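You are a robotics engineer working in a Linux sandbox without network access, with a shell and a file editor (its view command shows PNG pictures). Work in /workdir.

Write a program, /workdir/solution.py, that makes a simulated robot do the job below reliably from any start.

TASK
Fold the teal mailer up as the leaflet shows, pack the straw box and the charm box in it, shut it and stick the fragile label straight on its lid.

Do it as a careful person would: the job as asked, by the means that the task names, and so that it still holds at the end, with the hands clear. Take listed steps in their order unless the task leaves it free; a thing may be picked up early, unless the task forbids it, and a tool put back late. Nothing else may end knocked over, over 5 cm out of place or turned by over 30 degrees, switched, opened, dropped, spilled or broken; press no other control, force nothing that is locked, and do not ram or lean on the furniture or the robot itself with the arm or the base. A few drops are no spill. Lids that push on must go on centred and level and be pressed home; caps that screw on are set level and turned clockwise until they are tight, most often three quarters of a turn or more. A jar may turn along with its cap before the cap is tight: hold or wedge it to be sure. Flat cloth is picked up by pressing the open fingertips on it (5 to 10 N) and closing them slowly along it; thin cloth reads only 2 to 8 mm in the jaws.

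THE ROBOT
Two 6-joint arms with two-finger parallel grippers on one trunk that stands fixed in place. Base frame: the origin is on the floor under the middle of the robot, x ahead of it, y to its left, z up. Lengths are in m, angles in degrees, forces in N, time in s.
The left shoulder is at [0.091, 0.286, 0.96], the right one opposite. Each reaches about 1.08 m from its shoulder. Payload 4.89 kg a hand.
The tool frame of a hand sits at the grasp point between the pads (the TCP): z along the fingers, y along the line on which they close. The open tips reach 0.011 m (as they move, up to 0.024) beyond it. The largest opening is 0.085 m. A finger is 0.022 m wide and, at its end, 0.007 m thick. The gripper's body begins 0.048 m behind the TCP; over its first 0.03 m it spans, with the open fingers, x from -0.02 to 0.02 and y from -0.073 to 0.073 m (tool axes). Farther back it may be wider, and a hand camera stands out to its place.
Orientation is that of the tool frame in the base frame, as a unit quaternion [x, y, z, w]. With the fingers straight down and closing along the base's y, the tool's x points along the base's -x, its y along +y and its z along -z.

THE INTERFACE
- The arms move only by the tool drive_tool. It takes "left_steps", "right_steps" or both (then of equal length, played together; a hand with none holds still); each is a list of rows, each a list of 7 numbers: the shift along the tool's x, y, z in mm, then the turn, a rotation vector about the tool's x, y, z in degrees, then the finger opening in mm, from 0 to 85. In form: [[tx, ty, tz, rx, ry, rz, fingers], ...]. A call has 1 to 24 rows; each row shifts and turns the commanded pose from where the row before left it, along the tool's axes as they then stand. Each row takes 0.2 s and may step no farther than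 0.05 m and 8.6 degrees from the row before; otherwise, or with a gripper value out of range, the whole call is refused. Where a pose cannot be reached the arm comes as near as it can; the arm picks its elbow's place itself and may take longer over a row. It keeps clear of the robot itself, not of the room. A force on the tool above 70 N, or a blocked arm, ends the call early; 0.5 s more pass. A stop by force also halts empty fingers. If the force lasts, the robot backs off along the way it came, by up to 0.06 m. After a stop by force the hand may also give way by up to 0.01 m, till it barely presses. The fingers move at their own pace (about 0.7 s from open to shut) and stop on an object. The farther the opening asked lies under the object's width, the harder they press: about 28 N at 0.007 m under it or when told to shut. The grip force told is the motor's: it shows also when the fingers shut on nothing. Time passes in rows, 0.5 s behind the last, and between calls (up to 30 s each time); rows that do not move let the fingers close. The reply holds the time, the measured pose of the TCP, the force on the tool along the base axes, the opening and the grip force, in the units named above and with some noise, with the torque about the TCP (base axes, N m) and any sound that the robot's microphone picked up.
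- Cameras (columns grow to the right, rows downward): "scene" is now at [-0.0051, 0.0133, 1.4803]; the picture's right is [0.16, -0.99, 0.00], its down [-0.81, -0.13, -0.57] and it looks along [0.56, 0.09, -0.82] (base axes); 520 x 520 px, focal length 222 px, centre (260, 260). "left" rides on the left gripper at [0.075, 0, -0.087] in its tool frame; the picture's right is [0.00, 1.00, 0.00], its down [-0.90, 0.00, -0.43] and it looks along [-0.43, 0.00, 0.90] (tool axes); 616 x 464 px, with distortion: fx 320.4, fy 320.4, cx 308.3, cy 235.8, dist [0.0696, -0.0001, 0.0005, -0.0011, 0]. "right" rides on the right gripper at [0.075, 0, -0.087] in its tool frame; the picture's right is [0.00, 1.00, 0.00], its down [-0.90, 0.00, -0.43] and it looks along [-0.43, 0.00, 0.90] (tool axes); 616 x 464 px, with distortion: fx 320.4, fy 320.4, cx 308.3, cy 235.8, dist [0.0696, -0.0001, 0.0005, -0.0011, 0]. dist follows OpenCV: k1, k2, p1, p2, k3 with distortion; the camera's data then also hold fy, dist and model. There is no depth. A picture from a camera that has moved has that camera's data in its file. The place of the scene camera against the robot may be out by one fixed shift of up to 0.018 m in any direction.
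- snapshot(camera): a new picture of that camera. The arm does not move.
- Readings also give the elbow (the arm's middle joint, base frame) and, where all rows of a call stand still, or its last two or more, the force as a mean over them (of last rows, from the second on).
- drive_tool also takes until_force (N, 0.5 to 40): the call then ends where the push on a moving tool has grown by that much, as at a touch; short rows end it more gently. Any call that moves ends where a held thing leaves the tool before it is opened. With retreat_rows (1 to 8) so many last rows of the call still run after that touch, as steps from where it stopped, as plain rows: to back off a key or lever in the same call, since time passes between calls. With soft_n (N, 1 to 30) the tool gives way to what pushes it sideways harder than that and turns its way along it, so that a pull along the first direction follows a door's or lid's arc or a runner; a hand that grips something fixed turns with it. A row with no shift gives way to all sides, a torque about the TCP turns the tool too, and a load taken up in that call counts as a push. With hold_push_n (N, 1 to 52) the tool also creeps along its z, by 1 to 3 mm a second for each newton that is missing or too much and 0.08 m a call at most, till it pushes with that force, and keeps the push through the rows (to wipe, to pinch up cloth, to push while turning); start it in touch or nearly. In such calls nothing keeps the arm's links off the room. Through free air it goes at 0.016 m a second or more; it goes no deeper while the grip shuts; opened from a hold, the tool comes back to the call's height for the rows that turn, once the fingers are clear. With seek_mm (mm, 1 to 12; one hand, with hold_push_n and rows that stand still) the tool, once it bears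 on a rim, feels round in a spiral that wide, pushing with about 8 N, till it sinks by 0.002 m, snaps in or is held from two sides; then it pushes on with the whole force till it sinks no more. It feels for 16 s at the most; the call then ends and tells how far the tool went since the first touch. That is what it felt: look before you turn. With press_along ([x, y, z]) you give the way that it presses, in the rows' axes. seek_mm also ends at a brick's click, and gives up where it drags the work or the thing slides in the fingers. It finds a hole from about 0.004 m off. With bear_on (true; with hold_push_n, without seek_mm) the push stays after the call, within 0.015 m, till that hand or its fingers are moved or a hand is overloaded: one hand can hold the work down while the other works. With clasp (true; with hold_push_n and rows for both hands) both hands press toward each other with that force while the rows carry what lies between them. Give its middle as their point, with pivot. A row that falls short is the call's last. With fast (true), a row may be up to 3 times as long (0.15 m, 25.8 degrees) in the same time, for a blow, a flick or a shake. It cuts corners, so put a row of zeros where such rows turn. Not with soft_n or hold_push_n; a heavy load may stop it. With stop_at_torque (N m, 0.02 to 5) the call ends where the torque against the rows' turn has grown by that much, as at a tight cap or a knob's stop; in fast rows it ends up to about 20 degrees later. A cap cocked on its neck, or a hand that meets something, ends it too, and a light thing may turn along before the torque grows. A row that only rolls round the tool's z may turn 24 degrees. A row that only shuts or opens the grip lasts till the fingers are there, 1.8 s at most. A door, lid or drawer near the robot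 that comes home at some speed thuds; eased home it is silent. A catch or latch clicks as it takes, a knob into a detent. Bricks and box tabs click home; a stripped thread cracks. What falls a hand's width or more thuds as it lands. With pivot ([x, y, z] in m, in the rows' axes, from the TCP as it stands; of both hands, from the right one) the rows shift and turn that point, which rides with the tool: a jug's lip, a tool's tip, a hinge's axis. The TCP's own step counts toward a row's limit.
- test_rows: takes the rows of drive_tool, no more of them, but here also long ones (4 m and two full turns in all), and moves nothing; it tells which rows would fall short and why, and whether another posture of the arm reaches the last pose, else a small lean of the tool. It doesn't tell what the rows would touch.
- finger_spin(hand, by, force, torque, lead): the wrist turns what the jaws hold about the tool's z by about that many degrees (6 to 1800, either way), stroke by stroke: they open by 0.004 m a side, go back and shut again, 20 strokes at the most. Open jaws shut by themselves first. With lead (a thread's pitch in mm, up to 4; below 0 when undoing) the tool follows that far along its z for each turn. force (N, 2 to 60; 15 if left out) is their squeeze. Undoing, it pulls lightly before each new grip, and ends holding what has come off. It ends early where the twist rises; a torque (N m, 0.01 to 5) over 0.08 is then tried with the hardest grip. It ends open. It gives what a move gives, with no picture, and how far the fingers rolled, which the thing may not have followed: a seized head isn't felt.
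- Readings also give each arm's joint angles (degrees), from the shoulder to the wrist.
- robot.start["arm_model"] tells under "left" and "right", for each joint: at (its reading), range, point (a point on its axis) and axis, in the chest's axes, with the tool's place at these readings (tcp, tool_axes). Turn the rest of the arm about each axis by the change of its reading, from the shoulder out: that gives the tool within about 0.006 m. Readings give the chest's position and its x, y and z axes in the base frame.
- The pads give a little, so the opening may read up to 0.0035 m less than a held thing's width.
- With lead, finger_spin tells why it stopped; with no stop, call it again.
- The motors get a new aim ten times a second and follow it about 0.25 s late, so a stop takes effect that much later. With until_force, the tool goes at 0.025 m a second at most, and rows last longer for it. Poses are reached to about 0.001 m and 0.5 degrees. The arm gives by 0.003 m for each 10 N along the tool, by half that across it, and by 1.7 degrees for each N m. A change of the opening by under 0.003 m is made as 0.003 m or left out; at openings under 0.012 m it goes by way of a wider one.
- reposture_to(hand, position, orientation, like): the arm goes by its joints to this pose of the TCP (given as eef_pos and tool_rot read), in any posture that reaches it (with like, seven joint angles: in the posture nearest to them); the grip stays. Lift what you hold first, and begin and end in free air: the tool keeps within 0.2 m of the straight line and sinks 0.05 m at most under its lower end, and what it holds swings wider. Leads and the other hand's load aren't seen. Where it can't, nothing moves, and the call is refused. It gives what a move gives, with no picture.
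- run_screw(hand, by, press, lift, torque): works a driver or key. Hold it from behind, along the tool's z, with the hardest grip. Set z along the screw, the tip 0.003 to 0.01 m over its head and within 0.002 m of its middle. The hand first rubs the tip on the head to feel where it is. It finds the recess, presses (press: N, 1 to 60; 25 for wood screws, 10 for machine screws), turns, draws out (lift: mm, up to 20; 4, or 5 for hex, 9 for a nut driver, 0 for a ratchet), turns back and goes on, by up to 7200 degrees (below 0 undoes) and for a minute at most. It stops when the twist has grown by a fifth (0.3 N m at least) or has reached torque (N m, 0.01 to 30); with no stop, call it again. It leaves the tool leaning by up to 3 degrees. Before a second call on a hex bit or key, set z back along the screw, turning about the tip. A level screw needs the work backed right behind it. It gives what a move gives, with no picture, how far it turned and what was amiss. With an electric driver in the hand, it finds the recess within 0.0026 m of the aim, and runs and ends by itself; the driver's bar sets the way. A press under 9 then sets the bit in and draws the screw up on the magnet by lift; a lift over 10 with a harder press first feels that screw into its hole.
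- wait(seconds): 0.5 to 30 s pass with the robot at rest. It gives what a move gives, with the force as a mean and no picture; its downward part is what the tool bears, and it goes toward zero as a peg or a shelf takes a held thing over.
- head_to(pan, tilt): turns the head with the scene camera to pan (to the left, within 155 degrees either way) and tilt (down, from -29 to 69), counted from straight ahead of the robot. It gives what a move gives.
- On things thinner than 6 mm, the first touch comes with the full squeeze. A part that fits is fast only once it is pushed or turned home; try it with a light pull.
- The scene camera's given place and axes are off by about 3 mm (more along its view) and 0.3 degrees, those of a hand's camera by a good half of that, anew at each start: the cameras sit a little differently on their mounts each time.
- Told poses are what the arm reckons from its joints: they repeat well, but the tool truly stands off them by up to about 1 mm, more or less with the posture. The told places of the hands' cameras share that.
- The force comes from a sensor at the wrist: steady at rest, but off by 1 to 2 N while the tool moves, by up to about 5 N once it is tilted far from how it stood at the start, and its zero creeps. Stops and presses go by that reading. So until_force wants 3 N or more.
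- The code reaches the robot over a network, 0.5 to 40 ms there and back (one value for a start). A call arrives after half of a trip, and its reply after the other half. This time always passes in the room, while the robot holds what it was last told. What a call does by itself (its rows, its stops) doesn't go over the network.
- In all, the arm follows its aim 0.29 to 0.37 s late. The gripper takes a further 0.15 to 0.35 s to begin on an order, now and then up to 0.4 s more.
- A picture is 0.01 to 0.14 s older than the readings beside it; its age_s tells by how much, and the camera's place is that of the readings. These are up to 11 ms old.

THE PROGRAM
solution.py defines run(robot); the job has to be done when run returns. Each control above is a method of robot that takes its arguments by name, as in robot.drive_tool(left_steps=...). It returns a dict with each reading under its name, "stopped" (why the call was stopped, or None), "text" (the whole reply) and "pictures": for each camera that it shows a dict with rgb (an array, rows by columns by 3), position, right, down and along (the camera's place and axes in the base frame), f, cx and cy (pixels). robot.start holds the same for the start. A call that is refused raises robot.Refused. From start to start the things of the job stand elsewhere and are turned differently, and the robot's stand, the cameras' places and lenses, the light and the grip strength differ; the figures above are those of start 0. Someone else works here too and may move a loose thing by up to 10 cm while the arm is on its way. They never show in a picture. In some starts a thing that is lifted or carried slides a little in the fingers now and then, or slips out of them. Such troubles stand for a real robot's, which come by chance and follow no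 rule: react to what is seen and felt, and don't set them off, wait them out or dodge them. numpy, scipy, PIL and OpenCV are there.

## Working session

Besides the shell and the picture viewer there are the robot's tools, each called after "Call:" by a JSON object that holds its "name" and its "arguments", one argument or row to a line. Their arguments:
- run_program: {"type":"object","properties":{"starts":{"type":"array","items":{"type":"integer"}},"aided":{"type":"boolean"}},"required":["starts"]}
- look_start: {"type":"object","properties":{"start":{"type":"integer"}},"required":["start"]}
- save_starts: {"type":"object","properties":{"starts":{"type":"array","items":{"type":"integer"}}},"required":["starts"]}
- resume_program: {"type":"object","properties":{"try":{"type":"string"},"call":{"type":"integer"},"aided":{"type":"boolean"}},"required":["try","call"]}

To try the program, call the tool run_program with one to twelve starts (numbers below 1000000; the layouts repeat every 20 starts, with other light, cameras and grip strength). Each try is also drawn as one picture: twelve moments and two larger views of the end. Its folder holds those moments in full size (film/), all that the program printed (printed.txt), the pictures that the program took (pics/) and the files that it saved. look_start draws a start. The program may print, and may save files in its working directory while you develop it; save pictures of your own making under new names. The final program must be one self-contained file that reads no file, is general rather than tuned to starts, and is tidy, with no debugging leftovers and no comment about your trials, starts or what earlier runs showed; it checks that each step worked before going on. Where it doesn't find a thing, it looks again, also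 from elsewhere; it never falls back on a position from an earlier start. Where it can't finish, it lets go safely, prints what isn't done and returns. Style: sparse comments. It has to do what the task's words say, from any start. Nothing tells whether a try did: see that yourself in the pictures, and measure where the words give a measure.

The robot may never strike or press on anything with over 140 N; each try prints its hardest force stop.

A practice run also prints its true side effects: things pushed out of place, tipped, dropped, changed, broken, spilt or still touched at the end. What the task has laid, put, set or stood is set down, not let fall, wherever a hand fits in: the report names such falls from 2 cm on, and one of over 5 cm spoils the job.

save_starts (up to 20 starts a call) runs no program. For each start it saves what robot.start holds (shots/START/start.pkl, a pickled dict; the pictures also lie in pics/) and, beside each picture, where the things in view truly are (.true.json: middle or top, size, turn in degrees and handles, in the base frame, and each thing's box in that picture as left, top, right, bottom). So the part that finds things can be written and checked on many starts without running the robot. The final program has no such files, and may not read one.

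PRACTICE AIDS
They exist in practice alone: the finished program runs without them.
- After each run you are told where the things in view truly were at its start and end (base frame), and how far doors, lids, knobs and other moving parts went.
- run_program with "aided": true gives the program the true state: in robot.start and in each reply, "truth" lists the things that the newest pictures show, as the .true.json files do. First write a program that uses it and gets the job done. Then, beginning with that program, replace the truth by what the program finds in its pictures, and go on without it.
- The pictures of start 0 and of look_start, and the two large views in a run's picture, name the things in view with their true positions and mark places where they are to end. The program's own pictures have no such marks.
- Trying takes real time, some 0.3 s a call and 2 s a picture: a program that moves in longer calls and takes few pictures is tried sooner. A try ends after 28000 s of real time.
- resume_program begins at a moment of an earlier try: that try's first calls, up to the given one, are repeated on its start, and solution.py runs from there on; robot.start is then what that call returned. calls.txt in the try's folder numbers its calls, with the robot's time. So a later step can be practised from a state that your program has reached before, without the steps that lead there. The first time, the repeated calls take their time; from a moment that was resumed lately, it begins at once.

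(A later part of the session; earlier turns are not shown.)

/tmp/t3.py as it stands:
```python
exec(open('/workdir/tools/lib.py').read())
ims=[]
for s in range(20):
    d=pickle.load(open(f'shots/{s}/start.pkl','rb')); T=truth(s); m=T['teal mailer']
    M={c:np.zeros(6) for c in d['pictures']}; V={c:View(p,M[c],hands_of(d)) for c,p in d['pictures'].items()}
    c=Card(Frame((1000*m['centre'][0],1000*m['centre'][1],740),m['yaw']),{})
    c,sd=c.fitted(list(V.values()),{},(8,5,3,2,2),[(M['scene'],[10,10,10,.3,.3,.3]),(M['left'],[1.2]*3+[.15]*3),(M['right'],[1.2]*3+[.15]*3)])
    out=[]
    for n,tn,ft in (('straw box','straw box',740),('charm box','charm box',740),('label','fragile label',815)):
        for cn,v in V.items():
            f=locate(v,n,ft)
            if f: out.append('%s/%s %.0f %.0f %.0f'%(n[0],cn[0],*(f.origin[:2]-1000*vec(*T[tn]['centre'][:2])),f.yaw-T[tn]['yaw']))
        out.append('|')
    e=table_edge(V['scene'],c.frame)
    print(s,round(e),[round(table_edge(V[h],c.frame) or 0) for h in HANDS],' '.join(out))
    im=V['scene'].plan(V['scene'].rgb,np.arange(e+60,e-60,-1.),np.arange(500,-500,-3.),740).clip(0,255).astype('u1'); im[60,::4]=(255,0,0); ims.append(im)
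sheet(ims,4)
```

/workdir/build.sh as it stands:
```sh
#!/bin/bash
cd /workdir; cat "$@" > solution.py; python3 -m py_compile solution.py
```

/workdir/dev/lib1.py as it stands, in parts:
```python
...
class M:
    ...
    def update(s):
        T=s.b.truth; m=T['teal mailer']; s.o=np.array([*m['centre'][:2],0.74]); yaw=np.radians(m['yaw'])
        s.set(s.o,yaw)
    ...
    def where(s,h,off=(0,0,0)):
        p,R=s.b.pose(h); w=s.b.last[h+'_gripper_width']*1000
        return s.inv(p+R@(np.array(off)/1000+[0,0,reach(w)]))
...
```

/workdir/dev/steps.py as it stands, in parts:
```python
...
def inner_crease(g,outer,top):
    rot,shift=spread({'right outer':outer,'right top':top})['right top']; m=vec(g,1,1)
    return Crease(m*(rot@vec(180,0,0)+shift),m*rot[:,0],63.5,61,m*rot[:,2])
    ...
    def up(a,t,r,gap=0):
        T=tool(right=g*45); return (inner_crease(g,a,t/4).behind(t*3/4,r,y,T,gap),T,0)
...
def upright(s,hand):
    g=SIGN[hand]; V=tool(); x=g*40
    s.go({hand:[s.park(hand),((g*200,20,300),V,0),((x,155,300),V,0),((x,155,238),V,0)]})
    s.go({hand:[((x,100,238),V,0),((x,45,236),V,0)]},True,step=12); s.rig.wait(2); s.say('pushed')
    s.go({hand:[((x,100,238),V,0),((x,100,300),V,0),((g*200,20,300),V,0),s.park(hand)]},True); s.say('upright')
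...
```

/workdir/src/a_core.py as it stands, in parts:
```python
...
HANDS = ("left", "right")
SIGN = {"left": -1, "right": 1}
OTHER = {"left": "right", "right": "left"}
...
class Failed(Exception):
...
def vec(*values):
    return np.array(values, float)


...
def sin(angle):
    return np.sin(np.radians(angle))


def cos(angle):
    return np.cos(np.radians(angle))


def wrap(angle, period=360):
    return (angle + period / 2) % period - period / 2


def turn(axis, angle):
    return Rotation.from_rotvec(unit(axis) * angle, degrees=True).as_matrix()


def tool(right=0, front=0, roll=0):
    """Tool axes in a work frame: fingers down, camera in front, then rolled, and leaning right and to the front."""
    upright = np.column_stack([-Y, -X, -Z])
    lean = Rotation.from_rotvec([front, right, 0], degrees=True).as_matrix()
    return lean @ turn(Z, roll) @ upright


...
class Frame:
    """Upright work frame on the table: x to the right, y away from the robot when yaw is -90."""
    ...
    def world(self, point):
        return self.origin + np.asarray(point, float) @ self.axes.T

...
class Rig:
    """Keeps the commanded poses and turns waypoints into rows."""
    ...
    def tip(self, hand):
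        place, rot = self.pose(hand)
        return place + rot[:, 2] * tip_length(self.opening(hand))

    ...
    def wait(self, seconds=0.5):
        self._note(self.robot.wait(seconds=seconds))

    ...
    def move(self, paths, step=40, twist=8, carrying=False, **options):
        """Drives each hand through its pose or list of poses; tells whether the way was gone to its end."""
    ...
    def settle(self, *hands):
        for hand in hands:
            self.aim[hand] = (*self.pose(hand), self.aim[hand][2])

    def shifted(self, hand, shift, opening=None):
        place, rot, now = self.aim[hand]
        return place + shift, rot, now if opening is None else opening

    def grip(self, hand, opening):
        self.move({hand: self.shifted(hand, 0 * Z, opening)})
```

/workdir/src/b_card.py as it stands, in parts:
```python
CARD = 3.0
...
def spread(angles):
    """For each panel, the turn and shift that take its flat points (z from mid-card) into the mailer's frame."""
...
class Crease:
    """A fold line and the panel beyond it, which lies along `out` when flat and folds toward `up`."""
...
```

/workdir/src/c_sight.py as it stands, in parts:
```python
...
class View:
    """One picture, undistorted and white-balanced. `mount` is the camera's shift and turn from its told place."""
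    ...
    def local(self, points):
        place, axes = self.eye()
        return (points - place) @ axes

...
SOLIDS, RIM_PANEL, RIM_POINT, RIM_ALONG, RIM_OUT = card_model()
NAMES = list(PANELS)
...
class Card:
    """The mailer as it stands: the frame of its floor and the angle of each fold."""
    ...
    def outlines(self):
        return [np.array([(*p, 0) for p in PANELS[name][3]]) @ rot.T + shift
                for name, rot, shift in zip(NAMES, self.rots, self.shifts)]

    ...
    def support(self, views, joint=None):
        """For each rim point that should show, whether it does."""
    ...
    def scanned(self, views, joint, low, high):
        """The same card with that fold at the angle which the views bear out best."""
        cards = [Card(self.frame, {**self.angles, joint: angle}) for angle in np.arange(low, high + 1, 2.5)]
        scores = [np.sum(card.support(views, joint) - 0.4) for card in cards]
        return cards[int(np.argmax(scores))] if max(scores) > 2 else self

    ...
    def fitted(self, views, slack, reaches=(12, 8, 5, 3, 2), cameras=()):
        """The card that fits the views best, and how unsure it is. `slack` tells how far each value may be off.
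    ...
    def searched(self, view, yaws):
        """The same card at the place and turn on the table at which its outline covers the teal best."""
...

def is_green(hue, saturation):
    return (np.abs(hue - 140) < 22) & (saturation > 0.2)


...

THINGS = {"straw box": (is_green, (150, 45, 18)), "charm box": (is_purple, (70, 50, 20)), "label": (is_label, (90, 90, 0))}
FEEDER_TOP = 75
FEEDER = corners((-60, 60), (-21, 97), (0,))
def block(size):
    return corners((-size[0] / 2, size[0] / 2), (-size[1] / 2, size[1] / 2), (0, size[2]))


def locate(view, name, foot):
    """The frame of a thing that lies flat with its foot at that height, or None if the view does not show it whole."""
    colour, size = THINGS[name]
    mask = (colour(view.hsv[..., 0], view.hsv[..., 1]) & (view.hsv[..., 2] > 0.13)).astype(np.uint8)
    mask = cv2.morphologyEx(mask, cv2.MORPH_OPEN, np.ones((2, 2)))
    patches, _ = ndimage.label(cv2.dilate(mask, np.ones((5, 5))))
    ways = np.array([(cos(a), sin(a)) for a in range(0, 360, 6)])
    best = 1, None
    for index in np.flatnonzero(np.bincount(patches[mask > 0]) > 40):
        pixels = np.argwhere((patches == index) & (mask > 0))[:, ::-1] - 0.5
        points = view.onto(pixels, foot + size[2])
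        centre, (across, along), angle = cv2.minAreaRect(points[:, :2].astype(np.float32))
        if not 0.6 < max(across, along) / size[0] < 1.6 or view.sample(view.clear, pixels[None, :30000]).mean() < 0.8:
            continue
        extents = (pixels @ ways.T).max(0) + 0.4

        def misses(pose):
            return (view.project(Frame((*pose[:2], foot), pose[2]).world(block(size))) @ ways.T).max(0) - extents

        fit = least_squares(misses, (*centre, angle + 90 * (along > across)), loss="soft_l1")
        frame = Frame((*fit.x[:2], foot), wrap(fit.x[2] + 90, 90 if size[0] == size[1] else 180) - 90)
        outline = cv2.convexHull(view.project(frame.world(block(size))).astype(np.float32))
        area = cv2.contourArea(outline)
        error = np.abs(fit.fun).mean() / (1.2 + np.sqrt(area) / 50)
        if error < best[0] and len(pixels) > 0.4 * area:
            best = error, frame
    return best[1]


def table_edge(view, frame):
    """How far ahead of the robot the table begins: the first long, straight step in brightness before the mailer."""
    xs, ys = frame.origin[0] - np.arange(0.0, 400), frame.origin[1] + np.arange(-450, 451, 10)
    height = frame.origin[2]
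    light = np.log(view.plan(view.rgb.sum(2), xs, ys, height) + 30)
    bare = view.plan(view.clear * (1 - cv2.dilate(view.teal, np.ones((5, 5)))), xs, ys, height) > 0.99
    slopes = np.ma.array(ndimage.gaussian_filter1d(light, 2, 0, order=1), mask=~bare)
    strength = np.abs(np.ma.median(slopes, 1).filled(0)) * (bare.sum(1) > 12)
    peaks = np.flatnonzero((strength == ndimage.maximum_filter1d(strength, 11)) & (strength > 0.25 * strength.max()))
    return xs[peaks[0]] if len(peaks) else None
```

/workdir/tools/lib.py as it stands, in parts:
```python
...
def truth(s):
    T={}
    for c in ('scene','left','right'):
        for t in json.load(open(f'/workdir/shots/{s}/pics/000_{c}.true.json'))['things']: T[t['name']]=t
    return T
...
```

View /workdir/view/a.png

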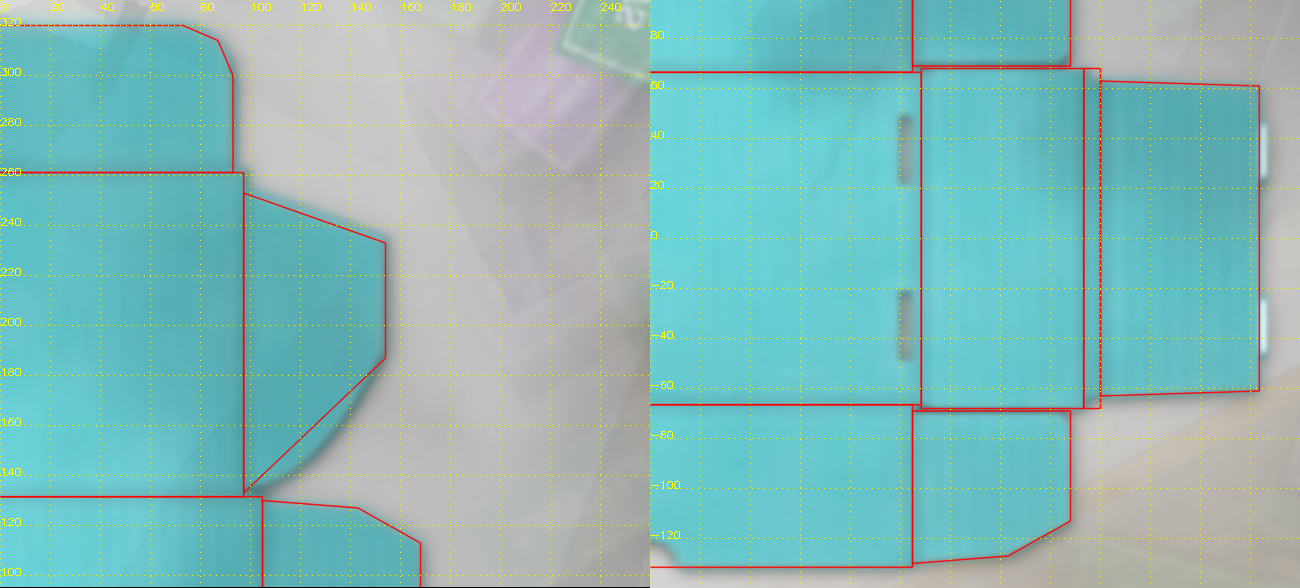

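```bash
cd /workdir; sed -i 's/    return xs\[peaks\[0\]\]/    return xs[peaks[0]] if len(peaks) else None/' src/c_sight.py; sed -i 's/\[round(table_edge(V\[h\],c.frame)) for h in HANDS\]/[round(table_edge(V[h],c.frame) or 0) for h in HANDS]/' /tmp/t3.py; python3 /tmp/t3.py
```

```text
0 568 [574, 571] s/s 3 4 -3 s/l 3 2 0 | c/s 1 3 -13 c/l 2 2 -1 | l/s -12 -7 7 l/r 0 1 -2 |
1 419 [554, 421] s/s -0 -2 -1 s/l 2 2 0 | c/s 0 -4 -15 | l/s -5 -4 -4 l/r -0 -0 -1 |
2 570 [572, 573] s/s 4 2 -4 s/l 2 3 -0 | c/s -0 -0 -31 c/l 3 2 -1 | l/s -12 -4 -10 |
3 416 [490, 419] s/s -2 -0 -2 s/l -1 0 -0 | c/s -3 1 -6 c/l -1 0 0 | |
4 467 [611, 472] s/s -1 -3 -0 s/l 1 -2 0 | c/s -1 -3 0 c/l 1 -1 -1 | l/s -13 -3 -3 |
5 518 [521, 523] s/s -3 -1 -2 s/l 0 1 -0 | c/s -3 -2 -6 c/l 1 1 -1 | |
6 369 [505, 0] s/s 3 0 -1 s/l 2 1 -0 | c/s 2 -0 -2 c/l 2 2 -0 | l/s -5 -4 -5 |
7 520 [563, 524] s/s 1 -1 -3 s/l 1 0 -0 | c/s -1 -3 -3 c/l 2 -0 0 | l/s -5 -4 -9 l/r 1 1 -0 |
8 518 [552, 520] s/s -3 0 -4 s/l 0 3 -0 | c/s -5 -1 -13 c/l 1 2 0 | |
9 518 [520, 521] s/s 1 0 -6 s/l -0 1 1 | c/s -2 -2 -3 | l/s -3 -5 -11 l/r -1 0 -0 |
10 420 [423, 422] s/s 2 1 -3 s/l 2 2 -1 | c/s 0 -2 -6 c/l 2 1 -0 | l/s -5 -3 1 l/r -0 0 -1 |
11 417 [419, 488] s/s 2 -3 -4 s/l -0 1 0 | c/s 2 -4 -2 c/l 1 0 -2 | l/s -11 0 3 l/r -0 -2 -0 |
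12 469 [471, 472] s/s -4 -5 -3 s/l -1 -2 -0 | c/l -1 -1 -1 | l/s -9 -7 -3 l/r 1 -2 -0 |
13 471 [488, 472] s/s 3 0 -2 s/l 3 -0 -0 | c/s 2 -1 -6 | l/s -8 -3 -17 |
14 517 [519, 520] s/s -2 0 -3 s/l -0 3 0 | c/l -0 2 1 | l/s -12 -3 -5 l/r -1 -0 -1 |
15 518 [521, 522] s/s -1 2 -1 s/l -1 -1 0 | c/s -1 1 -9 | l/s -7 -4 -8 l/r -0 0 -0 |
16 518 [673, 521] s/s 1 2 -0 s/l 2 1 0 | c/s 3 0 -3 c/l 3 -0 -1 | l/s -4 -3 -6 |
17 569 [717, 570] | c/l -0 -1 -3 | l/s -8 -5 -10 |
18 518 [543, 526] s/s -2 2 0 s/l 2 1 0 | c/s -0 0 -8 c/l 2 1 0 | l/s 0 -1 4 l/r 2 1 -0 |
19 467 [556, 492] s/s 1 4 -2 s/l 1 4 0 | c/s 0 3 -4 c/l 1 4 -0 | l/s -4 -0 -1 l/r 1 3 -0 |
```

View /workdir/view/a.png

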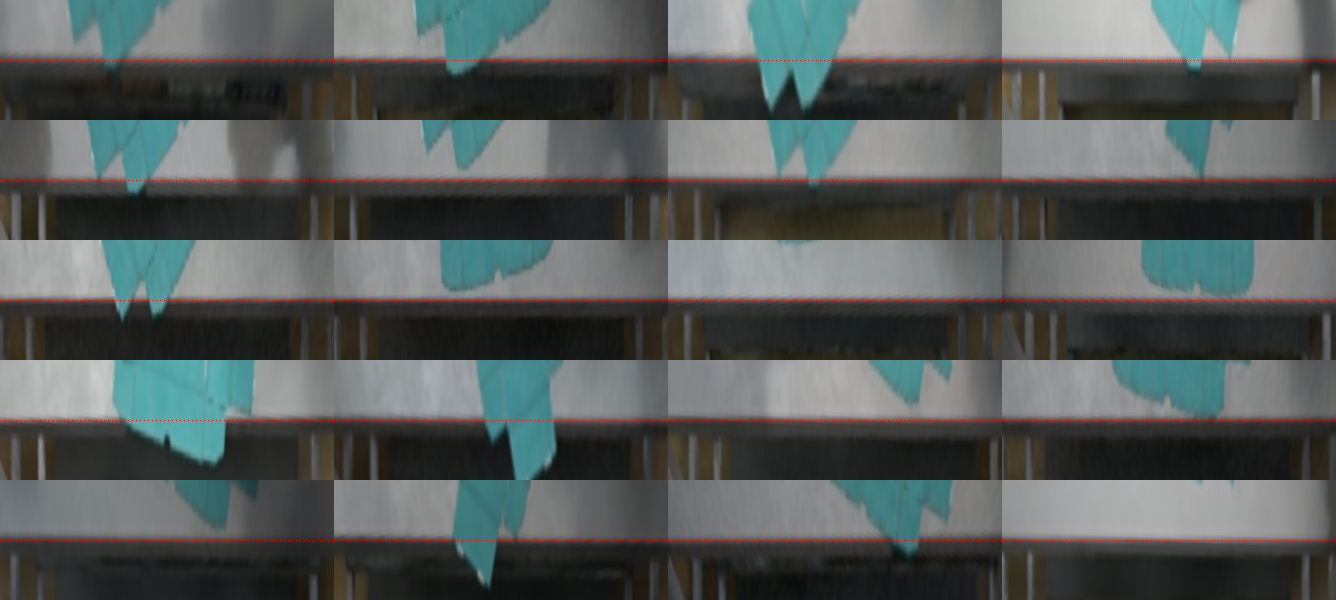

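```bash
cd /workdir; python3 - <<'E'
p='src/c_sight.py'; s=open(p).read()
a=s.index('def is_green'); b=s.index('THINGS =')
s=s[:a]+'''def is_green(hue, saturation, value):
    return (np.abs(hue - 140) < 22) & (saturation > 0.2) & (value > 0.13)


def is_purple(hue, saturation, value):
    return (np.abs(hue - 278) < 25) & (saturation > 0.22) & (value > 0.13)


def is_label(hue, saturation, value):
    return ((np.abs(wrap(hue - 28)) < 42) & (saturation > 0.66) | (np.abs(hue - 56) < 10) & (saturation > 0.4)) & (value > 0.38)


'''+s[b:]
s=s.replace('mask = (colour(view.hsv[..., 0], view.hsv[..., 1]) & (view.hsv[..., 2] > 0.13)).astype(np.uint8)\n    mask = cv2.morphologyEx(mask, cv2.MORPH_OPEN, np.ones((2, 2)))','mask = cv2.morphologyEx(colour(*cv2.split(view.hsv)).astype(np.uint8), cv2.MORPH_OPEN, np.ones((2, 2)))')
open(p,'w').write(s)
E
python3 /tmp/t3.py | sed 's/.*| l/l/' | paste - - - -
cat > src/d_job.py <<'E'


TABLE = 740
UPRIGHT = tool()
SCENE_SLACK, HAND_SLACK = [10, 10, 10, 0.3, 0.3, 0.3], [1.5, 1.5, 1.5, 0.15, 0.15, 0.15]


def leaning(angle, azimuth, roll=0):
    """Tool axes that lean toward the azimuth (0 in front, 90 to the right), with the camera on the low side."""
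    return turn(Z, azimuth) @ tool(front=angle, roll=roll)


def moved(waypoint, shift):
    return waypoint[0] + shift, *waypoint[1:]


def ramp(keys, steps):
    """The keys with more between them, so that no value changes by more than its step."""
    keys = np.array(keys, float)
    filled = [keys[0]]
    for a, b in zip(keys, keys[1:]):
        filled += list(np.linspace(a, b, int(np.ceil(np.max(np.abs(b - a) / steps))) + 1)[1:])
    return filled


def arc(waypoint_at, start, end, step=10):
    return [waypoint_at(angle) for angle in ramp([start, end], step)[1:]]


def perch(hand, height=200):
    """Where a hand waits and looks at the mailer."""
    return vec(SIGN[hand] * 205, -55, height), leaning(20, SIGN[hand] * 75), 0


class Job:
    """What is known of the table, and the moves that all steps share.

    A waypoint is a fingertip point, tool axes and an opening, in the mailer's frame unless another is given."""

    def __init__(self, robot):
        self.rig = Rig(robot)
        self.mounts = {camera: np.zeros(6) for camera in ("scene", *HANDS)}
        self.card = Card(Frame((650, 0, TABLE), -90), {})
        self.edge = None
        self.things = {}
        self.ways_out = {}

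    @property
    def frame(self):
        return self.card.frame

    def angle(self, *joints):
        return sum(self.card.angles.get(joint, 0) for joint in joints)

    def force(self, hand):
        return self.rig.force(hand) @ self.frame.axes

    def go(self, paths, frame=None, **options):
        poses = {hand: [(frame or self.frame).pose(*w) for w in (path if isinstance(path, list) else [path])]
                 for hand, path in paths.items()}
        self.drive(poses, **options)

    def drive(self, poses, **options):
        if not self.rig.move(poses, **options):
            raise Failed(self.rig.reply["stopped"] or "a pose is out of reach")

    def park(self, height=200):
        self.go({hand: perch(hand, height) for hand in HANDS if hand not in self.ways_out})

    def view(self, camera, picture=None):
        hands = [(self.rig.tip(hand), self.rig.pose(hand)[1], self.rig.opening(hand)) for hand in HANDS]
        return View(picture or self.rig.picture(camera), self.mounts[camera], hands)

    def look(self, expected=None, cameras=("scene", *HANDS)):
        """Finds the mailer anew. `expected` gives the likely angle, least and most, of the folds that were worked."""
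        expected = expected or {}
        views = {camera: self.view(camera) for camera in cameras}
        seen = list(views.values())
        guess = Card(self.frame, {**self.card.angles, **{joint: span[0] for joint, span in expected.items()}})
        slack = {joint: 15 if joint in expected else 3 for joint in NAMES[1:]}
        for lost in (False, True):
            if lost:
                scene = views.get("scene") or self.view("scene")
                guess = guess.searched(scene, self.frame.yaw + np.arange(-40, 41, 5)).fitted([scene], {}, (4, 3, 2))[0]
            card = guess.fitted(seen, slack)[0]
            for joint, (_, least, most) in expected.items():
                card = card.scanned(seen, joint, least, most)
            card = card.fitted(seen, slack, (8, 5, 3, 2))[0]
            shown = card.support(seen)
            if shown.sum() > max(30, 0.55 * len(shown)):
                self.card = card
                return views
        raise Failed("the mailer does not look as it should")

    def hold(self, hand, place, axes, opening, force, above=40, lean=0 * Z):
        """Presses the flat card on the table with the fingertips."""
        point = vec(*place, CARD + 11 * abs(axes[2, 0]) + (opening / 2 + 3.8) * abs(axes[2, 1]))
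        self.go({hand: [(point + up * Z, axes, opening) for up in (above, 15, 5)]})
        zero = self.force(hand)
        loose = min(85, opening + 5) if opening else 0
        self.ways_out[hand] = [self.frame.pose(point + up * Z, axes, loose) for up in (0, 5, 40, 140)]
        push = -0.2 * force * (Z + axes[:, 2] * axes[2, 2])
        self.go({hand: [(point + part * push, axes, opening) for part in (0, 0.5, 1)]})
        push -= (force * Z - lean - self.force(hand) + zero) * (0.25, 0.3, 0.4)
        self.go({hand: (point + push, axes, opening)})

    def pinch(self, hand, way_in, thickness):
        """Comes in along the waypoints, takes the wall that stands at the last, and bears down on it a little."""
        point, axes, opening = way_in[-1]
        self.go({hand: way_in[:-1]})
        self.go({hand: way_in[-1]}, step=20)
        self.ways_out[hand] = [self.frame.pose(point, axes, 0)] + [self.frame.pose(*w) for w in way_in[::-1]]
        self.go({hand: [(point, axes, 0)] * 2 + [(point - down * Z, axes, 0) for down in (2, 4)]})
        if abs(self.rig.opening(hand) - thickness) > 2.2:
            raise Failed("the wall is not in the jaws")

    def let_go(self, hand):
        self.drive({hand: self.ways_out.pop(hand)})

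    def withdraw(self):
        """Frees both hands from wherever they stopped and takes them back to their perches."""
        rig = self.rig
        for hand in sorted(HANDS, key=lambda h: h in self.ways_out):
            if hand in self.ways_out:
                rig.move({hand: self.ways_out.pop(hand)})
            else:
                rig.settle(hand)
                if rig.opening(hand) > 2:
                    rig.grip(hand, min(85, rig.opening(hand) + 8))
                rig.move({hand: rig.shifted(hand, -50 * rig.aim[hand][1][:, 2])}, step=15)
            rig.move({hand: rig.shifted(hand, max(0, self.frame.origin[2] + 200 - rig.tip(hand)[2]) * Z)}, step=25)
        for hand in HANDS:
            rig.move({hand: self.frame.pose(*perch(hand))})

    def ensure(self, what, step, done, expected=None, tries=3):
        """Runs the step and looks, until it is seen to be done."""
        trouble = "it did not stay"
        for _ in range(tries):
            try:
                step()
            except Failed as error:
                trouble = error
                self.withdraw()
            self.look(expected)
            if done():
                return
        raise Failed(f"{what} ({trouble})")
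E
cat > src/e_place.py <<'E'


OVERHANG_AT = 105


def survey(job):
    """Finds the flat mailer, the table's edge and the loose things, and sets the scene camera right."""
    rig = job.rig
    scene = job.view("scene", rig.robot.start["pictures"]["scene"])
    for height in (240, 290, 200):
        card = job.card.searched(scene, np.arange(-270, 90, 5))
        above = Frame((np.clip(card.frame.origin[0] + 30, 550, 800), card.frame.origin[1], TABLE), -90)
        job.go({hand: ((SIGN[hand] * 240, 0, height), UPRIGHT, 0) for hand in HANDS}, above)
        views = {camera: job.view(camera) for camera in job.mounts}
        scene, near = views["scene"], [views[hand] for hand in HANDS]
        card = card.searched(scene, card.frame.yaw + np.arange(-40, 41, 5)).fitted([scene], {}, (4, 3, 2))[0]
        card = card.fitted(near, {"z": 10}, (25, 16, 10, 5, 3))[0]
        if card.support(near).mean() > 0.75:
            job.card = card.fitted([scene, *near], {"z": 3}, (8, 5, 3, 2, 2), [(scene.mount, SCENE_SLACK)])[0]
            job.edge = table_edge(scene, job.frame)
            for name in THINGS:
                spot(job, name, [*near, scene])
            if job.edge and len(job.things) == len(THINGS):
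                return
    raise Failed("the mailer, the boxes and the label were not all found")


def spot(job, name, views):
    for view in views:
        frame = locate(view, name, job.frame.origin[2] + FEEDER_TOP * (name == "label"))
        if frame:
            job.things[name] = frame
            return frame
    return None


def footprint(job, name):
    return job.things[name].world(FEEDER if name == "label" else block(THINGS[name][1]))[:, :2]


def working_place(job):
    """Square to the table, with the front wall over its edge and room for the hands on both sides."""
    least, most = -200, 200
    for name in THINGS:
        ys, room = footprint(job, name)[:, 1], 310 if name == "label" else 280
        if ys.mean() < job.frame.origin[1]:
            least = max(least, ys.max() + room)
        else:
            most = min(most, ys.min() - room)
    y = np.clip(0, least, most) if least < most else (least + most) / 2
    return Frame((job.edge + OVERHANG_AT, y, job.frame.origin[2]), -90)


def route(job, goal, notches):
    """Frames along the bowed way to the goal that keeps the blank farthest from the other things."""
    start, cell = job.frame, 4
    free = np.ones((400, 500), np.uint8)
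    for name in THINGS:
        cv2.fillConvexPoly(free, cv2.convexHull((footprint(job, name)[:, ::-1] / cell + (250, 0)).astype(np.int32)), 0)
    room = cell * (ndimage.distance_transform_edt(free) - ndimage.distance_transform_edt(1 - free))

    def frames(bow):
        return [Frame(start.origin + (goal.origin - start.origin) * t + 4 * t * (1 - t) * bow,
                      start.yaw + wrap(goal.yaw - start.yaw) * t) for t in np.linspace(0, 1, 13)[1:]]

    def cost(bow):
        total = np.linalg.norm(bow) + 10 * max(bow[0], 0)
        for frame in frames(bow):
            cells = frame.world(RIM_POINT)[:, :2] / cell + (0, 250)
            total += max(0, 25 - ndimage.map_coordinates(room, cells.T, order=1, mode="nearest").min()) ** 2
            total += max(0, job.edge + 15 - frame.world(notches)[:, 0].min()) ** 2
        return total

    return frames(min((vec(x, y, 0) for x in range(-60, 21, 20) for y in range(-75, 76, 15)), key=cost))


def slide(job):
    """Cages the blank between two fingertips in opposite notches and slides it to the working place."""
    way = 1 if wrap(job.frame.yaw + 90) < 0 else -1
    notch = {hand: SIGN[hand] * vec(177, way * 80.5, 0) for hand in HANDS}
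    aside = {hand: SIGN[hand] * vec(9, way * 9, 0) for hand in HANDS}
    for height in (110, 60):
        job.go({hand: (notch[hand] + aside[hand] + height * Z, UPRIGHT, 0) for hand in HANDS})
    before = job.frame
    job.look()
    if np.linalg.norm(job.frame.origin - before.origin) > 25:
        raise Failed("the mailer was moved")
    job.go({hand: [(notch[hand] + aside[hand] + up * Z, UPRIGHT, 0) for up in (40, 15, 6)] for hand in HANDS})
    zero = {hand: job.force(hand) for hand in HANDS}
    depth = dict.fromkeys(HANDS, -1.5)
    for _ in range(8):
        loose = [hand for hand in HANDS if (job.force(hand) - zero[hand])[2] < 2]
        if not loose:
            break
        depth.update({hand: depth[hand] + 1.5 for hand in loose})
        job.go({hand: (notch[hand] + aside[hand] - depth[hand] * Z, UPRIGHT, 0) for hand in loose})
    heights = [job.rig.tip(hand)[2] for hand in HANDS]
    if loose or np.ptp(heights) > 2.5:
        raise Failed("a fingertip is not on the table")
    job.go({hand: (notch[hand] - depth[hand] * Z, UPRIGHT, 0) for hand in HANDS}, step=5)
    goal = working_place(job)
    slack = goal.origin - job.frame.origin
    frames = route(job, Frame(goal.origin + np.clip(slack, -6, 6), goal.yaw), np.array(list(notch.values())))
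    job.drive({hand: [f.pose(notch[hand] - depth[hand] * Z, UPRIGHT) for f in frames] for hand in HANDS}, step=15)
    job.go({hand: [(notch[hand] + aside[hand] / 2 + up * Z, UPRIGHT, 0) for up in (0, 20, 110)] for hand in HANDS}, frames[-1])
    job.card = Card(Frame((*goal.origin[:2], np.mean(heights)), goal.yaw), job.card.angles)
    job.park()


def in_place(job):
    goal = working_place(job)
    ahead, aside, _ = job.frame.origin - goal.origin
    return -12 < ahead < 8 and abs(aside) < 15 and abs(wrap(job.frame.yaw - goal.yaw)) < 5


def calibrate(job):
    """Sets the cameras right from views of the flat blank with the hands rolled different ways."""
    views = [job.view(camera) for camera in job.mounts]
    for x, y, azimuth in ((150, 40, 170), (150, 20, 60), (190, -40, -40)):
        job.go({hand: ((SIGN[hand] * x, y, 170), leaning(0, SIGN[hand] * azimuth), 0) for hand in HANDS}, twist=8.5)
        views += [job.view(hand) for hand in HANDS]
    job.park()
    cameras = [(mount, SCENE_SLACK if camera == "scene" else HAND_SLACK) for camera, mount in job.mounts.items()]
    before = [mount.copy() for mount, _ in cameras]
    card = job.card.fitted(views, {}, (8, 5, 3, 2, 2), cameras)[0]
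    if min(card.support([view]).mean() for view in views) > 0.7:
        job.card = card
        return True
    for (mount, _), value in zip(cameras, before):
        mount[:] = value
    job.look()
    return False
E
cat > src/f_fold.py <<'E'


def wedge(crease, angles, offsets, depths, leans):
    """Waypoints by fold angle for a finger that leans to the front and has its face on the panel's free edge."""
    def at(angle, gap=0):
        offset, depth, lean = (np.interp(angle, angles, values) for values in (offsets, depths, leans))
        axes = leaning(lean, 0)
        radius = crease.reach - depth * sin(min(angle + lean, 90)) + 11 * cos(angle + lean)
        return crease.behind(angle, radius, offset, axes) + crease.axes(angle)[0] * (gap - 1.5 * (angle < 40)), axes, 0
    return at


def break_back(job):
    """Holds the back wall down and lifts the floor by the overhanging front, so that the lid stands up a little."""
    at = wedge(Crease((0, 66.5, 1.5), -Y, 198, 104), (0, 60), (30, 30), (15, 15), (30, 15))
    axes = leaning(30, -90)
    job.go({"left": ((-25, 98, 120), axes, 35), "right": moved(at(0, 15), 120 * Z)})
    job.hold("left", (25, 98), axes, 35, 25, lean=-4 * Y)
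    job.go({"right": [moved(at(0, 15), 25 * Z), at(0, 15)]}, step=25)
    job.go({"right": [at(0, 5), at(0), *arc(at, 0, 20, 3), *arc(at, 20, 62, 7)]})
    job.rig.wait(4)
    job.go({"right": [*arc(at, 62, 22), at(18, 25), ((70, -150, 150), UPRIGHT, 0), perch("right")]})
    job.let_go("left")
    job.park()


def raise_back(job):
    """Gets a finger under the tuck flap from the side and swings the lid over."""
    crease, start = Crease((0, 66.5, 1.5), Y, 253, 93), job.angle("back") - 8

    def at(angle, gap=0):
        radius, azimuth, offset = (np.interp(angle, (17, 50, 100), v) for v in ((226, 220, 212), (62, 90, 90), (82, 78, 75)))
        axes = leaning(45, -azimuth)
        return crease.behind(angle, radius, -offset, axes, gap), axes, 0

    axes = leaning(44, 25)
    job.go({"right": ((75, -46, 160), axes, 20), "left": ((-220, 170, 200), leaning(30, -70), 0)})
    job.hold("right", (75, -46), axes, 20, 20, above=70)
    job.go({"left": [moved(at(start, 3), vec(-90, 0, 70)), moved(at(start, 3), -45 * X), at(start, 3)]}, step=25)
    job.go({"left": arc(at, start, 132, 7)})
    job.rig.wait(5)
    job.go({"left": [*arc(at, 132, 66), moved(at(62), -160 * X), perch("left")]})
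    job.let_go("right")
    job.park()


def fold_front(job):
    """Folds the front wall far past upright, as card springs back by nearly half."""
    at = wedge(Crease((0, -66.5, 1.5), -Y, 65.5, 104), (0, 60, 80, 115, 160),
               (28, 28, 40, 62, 62), (15, 15, 16, 18, 14), (28, 20, 20, 25, 25))
    axes = leaning(30, -90)
    job.go({"left": ((-20, 0, 140), axes, 0), "right": moved(at(0, 15), 140 * Z)})
    job.hold("left", (10, 28), axes, 0, 28, lean=-5 * Y)
    job.go({"right": [moved(at(0, 15), 25 * Z), at(0, 15)]}, step=25)
    job.go({"right": [at(0, 5), at(0), *arc(at, 0, 30, 5), *arc(at, 30, 130)]})
    job.go({"right": arc(at, 130, 163, 4)})
    job.rig.wait(6)
    job.go({"right": [*arc(at, 163, 85, 20), moved(at(80), -15 * Y), moved(at(80), vec(0, -15, 100)), perch("right")]})
    job.let_go("left")
    job.park()


def fold_back(job):
    """Tips the lid forward from behind, slides down to the back wall and folds that far past upright."""
    crease, start = Crease((0, 66.5, 1.5), Y, 253, 93), job.angle("back") - 8
    axes, holder = leaning(0, -180), leaning(6, 90)

    def at(angle, radius, gap=0):
        return crease.behind(angle, radius, 0, axes, gap), axes, 0

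    job.go({"right": ((222, -10, 150), holder, 70), "left": ((-120, -20, 300), leaning(0, -90), 0)})
    job.hold("right", (220, 0), holder, 70, 28)
    behind = at(start, 238, 3)
    job.go({"left": [((0, 60, 300), axes, 0), ((0, behind[0][1], 300), axes, 0), behind]})
    job.go({"left": [at(*key) for key in ramp([(start, 238), (130, 225), (130, 232), (130, 52)], (7, 17))]})
    job.go({"left": [at(angle, 52) for angle in ramp([130, 163], 4.2)]})
    job.rig.wait(6)
    job.go({"left": [*(at(*key) for key in ramp([(163, 52), (130, 52), (125, 232), (80, 232)], (10, 90))),
                     at(78, 232, 10), at(78, 300, 10), ((-150, 60, 300), leaning(0, -120), 0)]})
    job.let_go("right")
    job.park()


def hold_front(job, hand):
    if hand in job.ways_out:
        return
    if job.ways_out:
        job.let_go(OTHER[hand])
        job.park()
        job.look()
    tilt = turn(X, 90 - job.angle("front"))
    point, axes = vec(SIGN[hand] * 45, -66.5, 1.5) + tilt @ (36 * Z), tilt @ leaning(25, SIGN[hand] * 90)
    job.pinch(hand, [(point + up * Z, axes, 36) for up in (120, 45, 10, 0)], CARD)
    point, axes = vec(SIGN[hand] * 45, -66.2, 33.5), turn(X, -0.5) @ leaning(25, SIGN[hand] * 90)
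    job.go({hand: (point, axes, 0)})
    job.ways_out[hand][0] = job.frame.pose(point + 4 * Z, axes, 0)


def fold_ear(job, hand, wall):
    """Sweeps an ear in with a fingertip while the other hand holds the front wall."""
    g, end = SIGN[hand], -1 if wall == "front" else 1
    crease = Crease((g * 104.8, end * 66.5, 1.5), g * X, 63, 70, -end * Y)
    hold_front(job, OTHER[hand])

    def at(angle, radius, height, right, front, gap=0):
        axes = tool(g * right, front)
        return crease.behind(angle, radius, height, axes, gap), axes, 0

    if wall == "front":
        keys = [(-42, 46, 30, 0, 10), (0, 46, 30, 0, 10), (90, 46, 32, 0, 0), (163, 50, 30, 0, 0)]
        first = at(*keys[0], gap=6)
        job.go({hand: [moved(first, 120 * Z), moved(first, 15 * Z), first]})
    else:
        keys = [(-42, 52, 16, 35, 0), (0, 54, 15, 35, 5), (30, 54, 16, 32, 15), (90, 50, 24, 18, 22), (125, 50, 22, 6, 24),
                (168, 52, 14, 0, 24)]
        first = at(*keys[0], gap=6)
        job.go({hand: [((g * 235, 20, 150), first[1], 0), moved(first, vec(g * 70, 0, 85)), moved(first, vec(g * 12, 0, 15)), first]})
    path = [at(*key) for key in ramp(keys, (10, 9, 9, 7, 7))]
    job.go({hand: path})
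    job.rig.wait(5)
    job.go({hand: [*path[-2:-7:-2], moved(path[-6], 50 * Z), moved(path[-6], vec(0, -end * 20, 110)), perch(hand)]})


def tuck_point(job, x, depth):
    """The point of the standing tuck flap that lies so far under its top edge, and the flap's tilt."""
    index = NAMES.index("tuck")
    point = job.frame.local(job.card.rots[index] @ vec(x, 320 - depth, 0) + job.card.shifts[index])
    return point, turn(X, job.angle("back", "lid", "tuck") - 90)


def hold_tuck(job, hand):
    g = SIGN[hand]
    point, tilt = tuck_point(job, g * 40, 33)
    axes = tilt @ leaning(25, g * 90)
    job.pinch(hand, [(vec(g * 200, 0, 290), axes, 45), (point - 90 * axes[:, 2] + 10 * Z, axes, 45),
                     (point - 45 * axes[:, 2], axes, 45), (point, axes, 45)], CARD)


def set_back(job, hand, angle):
    """Takes the lid by its top and leans the back wall to that angle."""
    hold_tuck(job, hand)
    hinge, swing = job.frame.world((0, 66.5, 1.5)), angle - job.angle("back")

    def swung(pose, part=1):
        rot = turn(job.frame.axes[:, 0], swing * part)
        return hinge + rot @ (pose[0] - hinge), rot @ pose[1], pose[2]

    way_out = job.ways_out[hand]
    job.drive({hand: [swung(way_out[0], part) for part in np.linspace(0, 1, 5)]})
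    job.rig.wait(2)
    job.ways_out[hand] = [swung(pose) for pose in way_out[:-1]] + way_out[-1:]
    job.let_go(hand)
    job.park()


def hold_side(job, hand):
    if hand in job.ways_out:
        return
    if job.ways_out:
        job.let_go(OTHER[hand])
        job.park()
        job.look()
    job.pinch(hand, [(vec(SIGN[hand] * 105, 0, up), UPRIGHT, 26) for up in (150, 80, 38)], 9.7)


def pry(job, hand, y):
    """Lifts the flat inner wall by pushing on its cut edge and swinging that up."""
    g = SIGN[hand]
    axes, crease = leaning(0, g * 90), Crease((g * 177, y, 0), g * X, 66.5, 61)
    level = 0

    def at(angle, bite):
        return crease.base + (crease.reach - bite) * crease.axes(angle)[0] + 11 * crease.out + level * Z, axes, 0

    beside = at(0, -7)
    job.go({hand: [moved(beside, up * Z) for up in (100, 20, 4)]})
    zero = job.force(hand)
    job.go({hand: [moved(beside, up * Z) for up in (1, -1)]})
    level = np.clip(((job.force(hand) - zero)[2] - 1) / 2.5 - 1, -2.5, 2)
    bite = 4
    job.go({hand: [at(0, b) for b in (-3, 0, 2, bite)]})
    for _ in range(4):
        push = (job.force(hand) - zero) @ crease.out
        if push > 10:
            break
        bite += min(4, (11 - push) / 1.8)
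        job.go({hand: at(0, bite)})
    job.go({hand: [*arc(lambda a: at(a, bite), 0, 16, 2.7), *arc(lambda a: at(a, bite), 16, 55, 5.6)]})
    job.rig.wait(3)
    job.go({hand: [*arc(lambda a: at(a, bite), 55, 30, 9), at(30, -4), at(27, -14), moved(at(30, -14), 70 * Z), perch(hand)]})


def roll_side(job, hand):
    """Stands the outer wall up, then rolls the inner wall over the ears between the open jaws and squeezes."""
    g, y = SIGN[hand], -5

    def under(outer, inner, radius, gap=0):
        axes, mirror = tool(g * 45), vec(g, 1, 1)
        rot, shift = spread({"right outer": outer, "right top": inner / 4})["right top"]
        crease = Crease(mirror * (rot @ vec(180, 0, 0) + shift), mirror * rot[:, 0], 63.5, 61, mirror * rot[:, 2])
        return crease.behind(inner * 3 / 4, radius, y, axes, gap), axes, 0

    def astride(top, inner, radius, opening=None):
        total = top + inner
        lean = min(45, (180 - total) / 2)
        normal, across, back = vec(cos(total), sin(total)), vec(cos(lean), -sin(lean)), vec(sin(lean), cos(lean))
        touch = vec(108.3, 66.5) + 6.7 * vec(-sin(top), cos(top)) + radius * vec(-sin(total), cos(total)) + 1.5 * normal
        if opening is None:
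            opening = max(9.7, (109.8 - touch[0]) / cos(lean)) if total >= 90 else 31
        touch -= min(0, -3.8 * across @ normal, (2 * back - 7.5 * across) @ normal) * normal
        x, z = touch + opening / 2 * across
        return vec(g * x, y, z), tool(g * lean), opening

    def jaws(opening, z, lean=0, wall=109.8):
        return vec(g * (wall - opening / 2), y, z), tool(g * lean), opening

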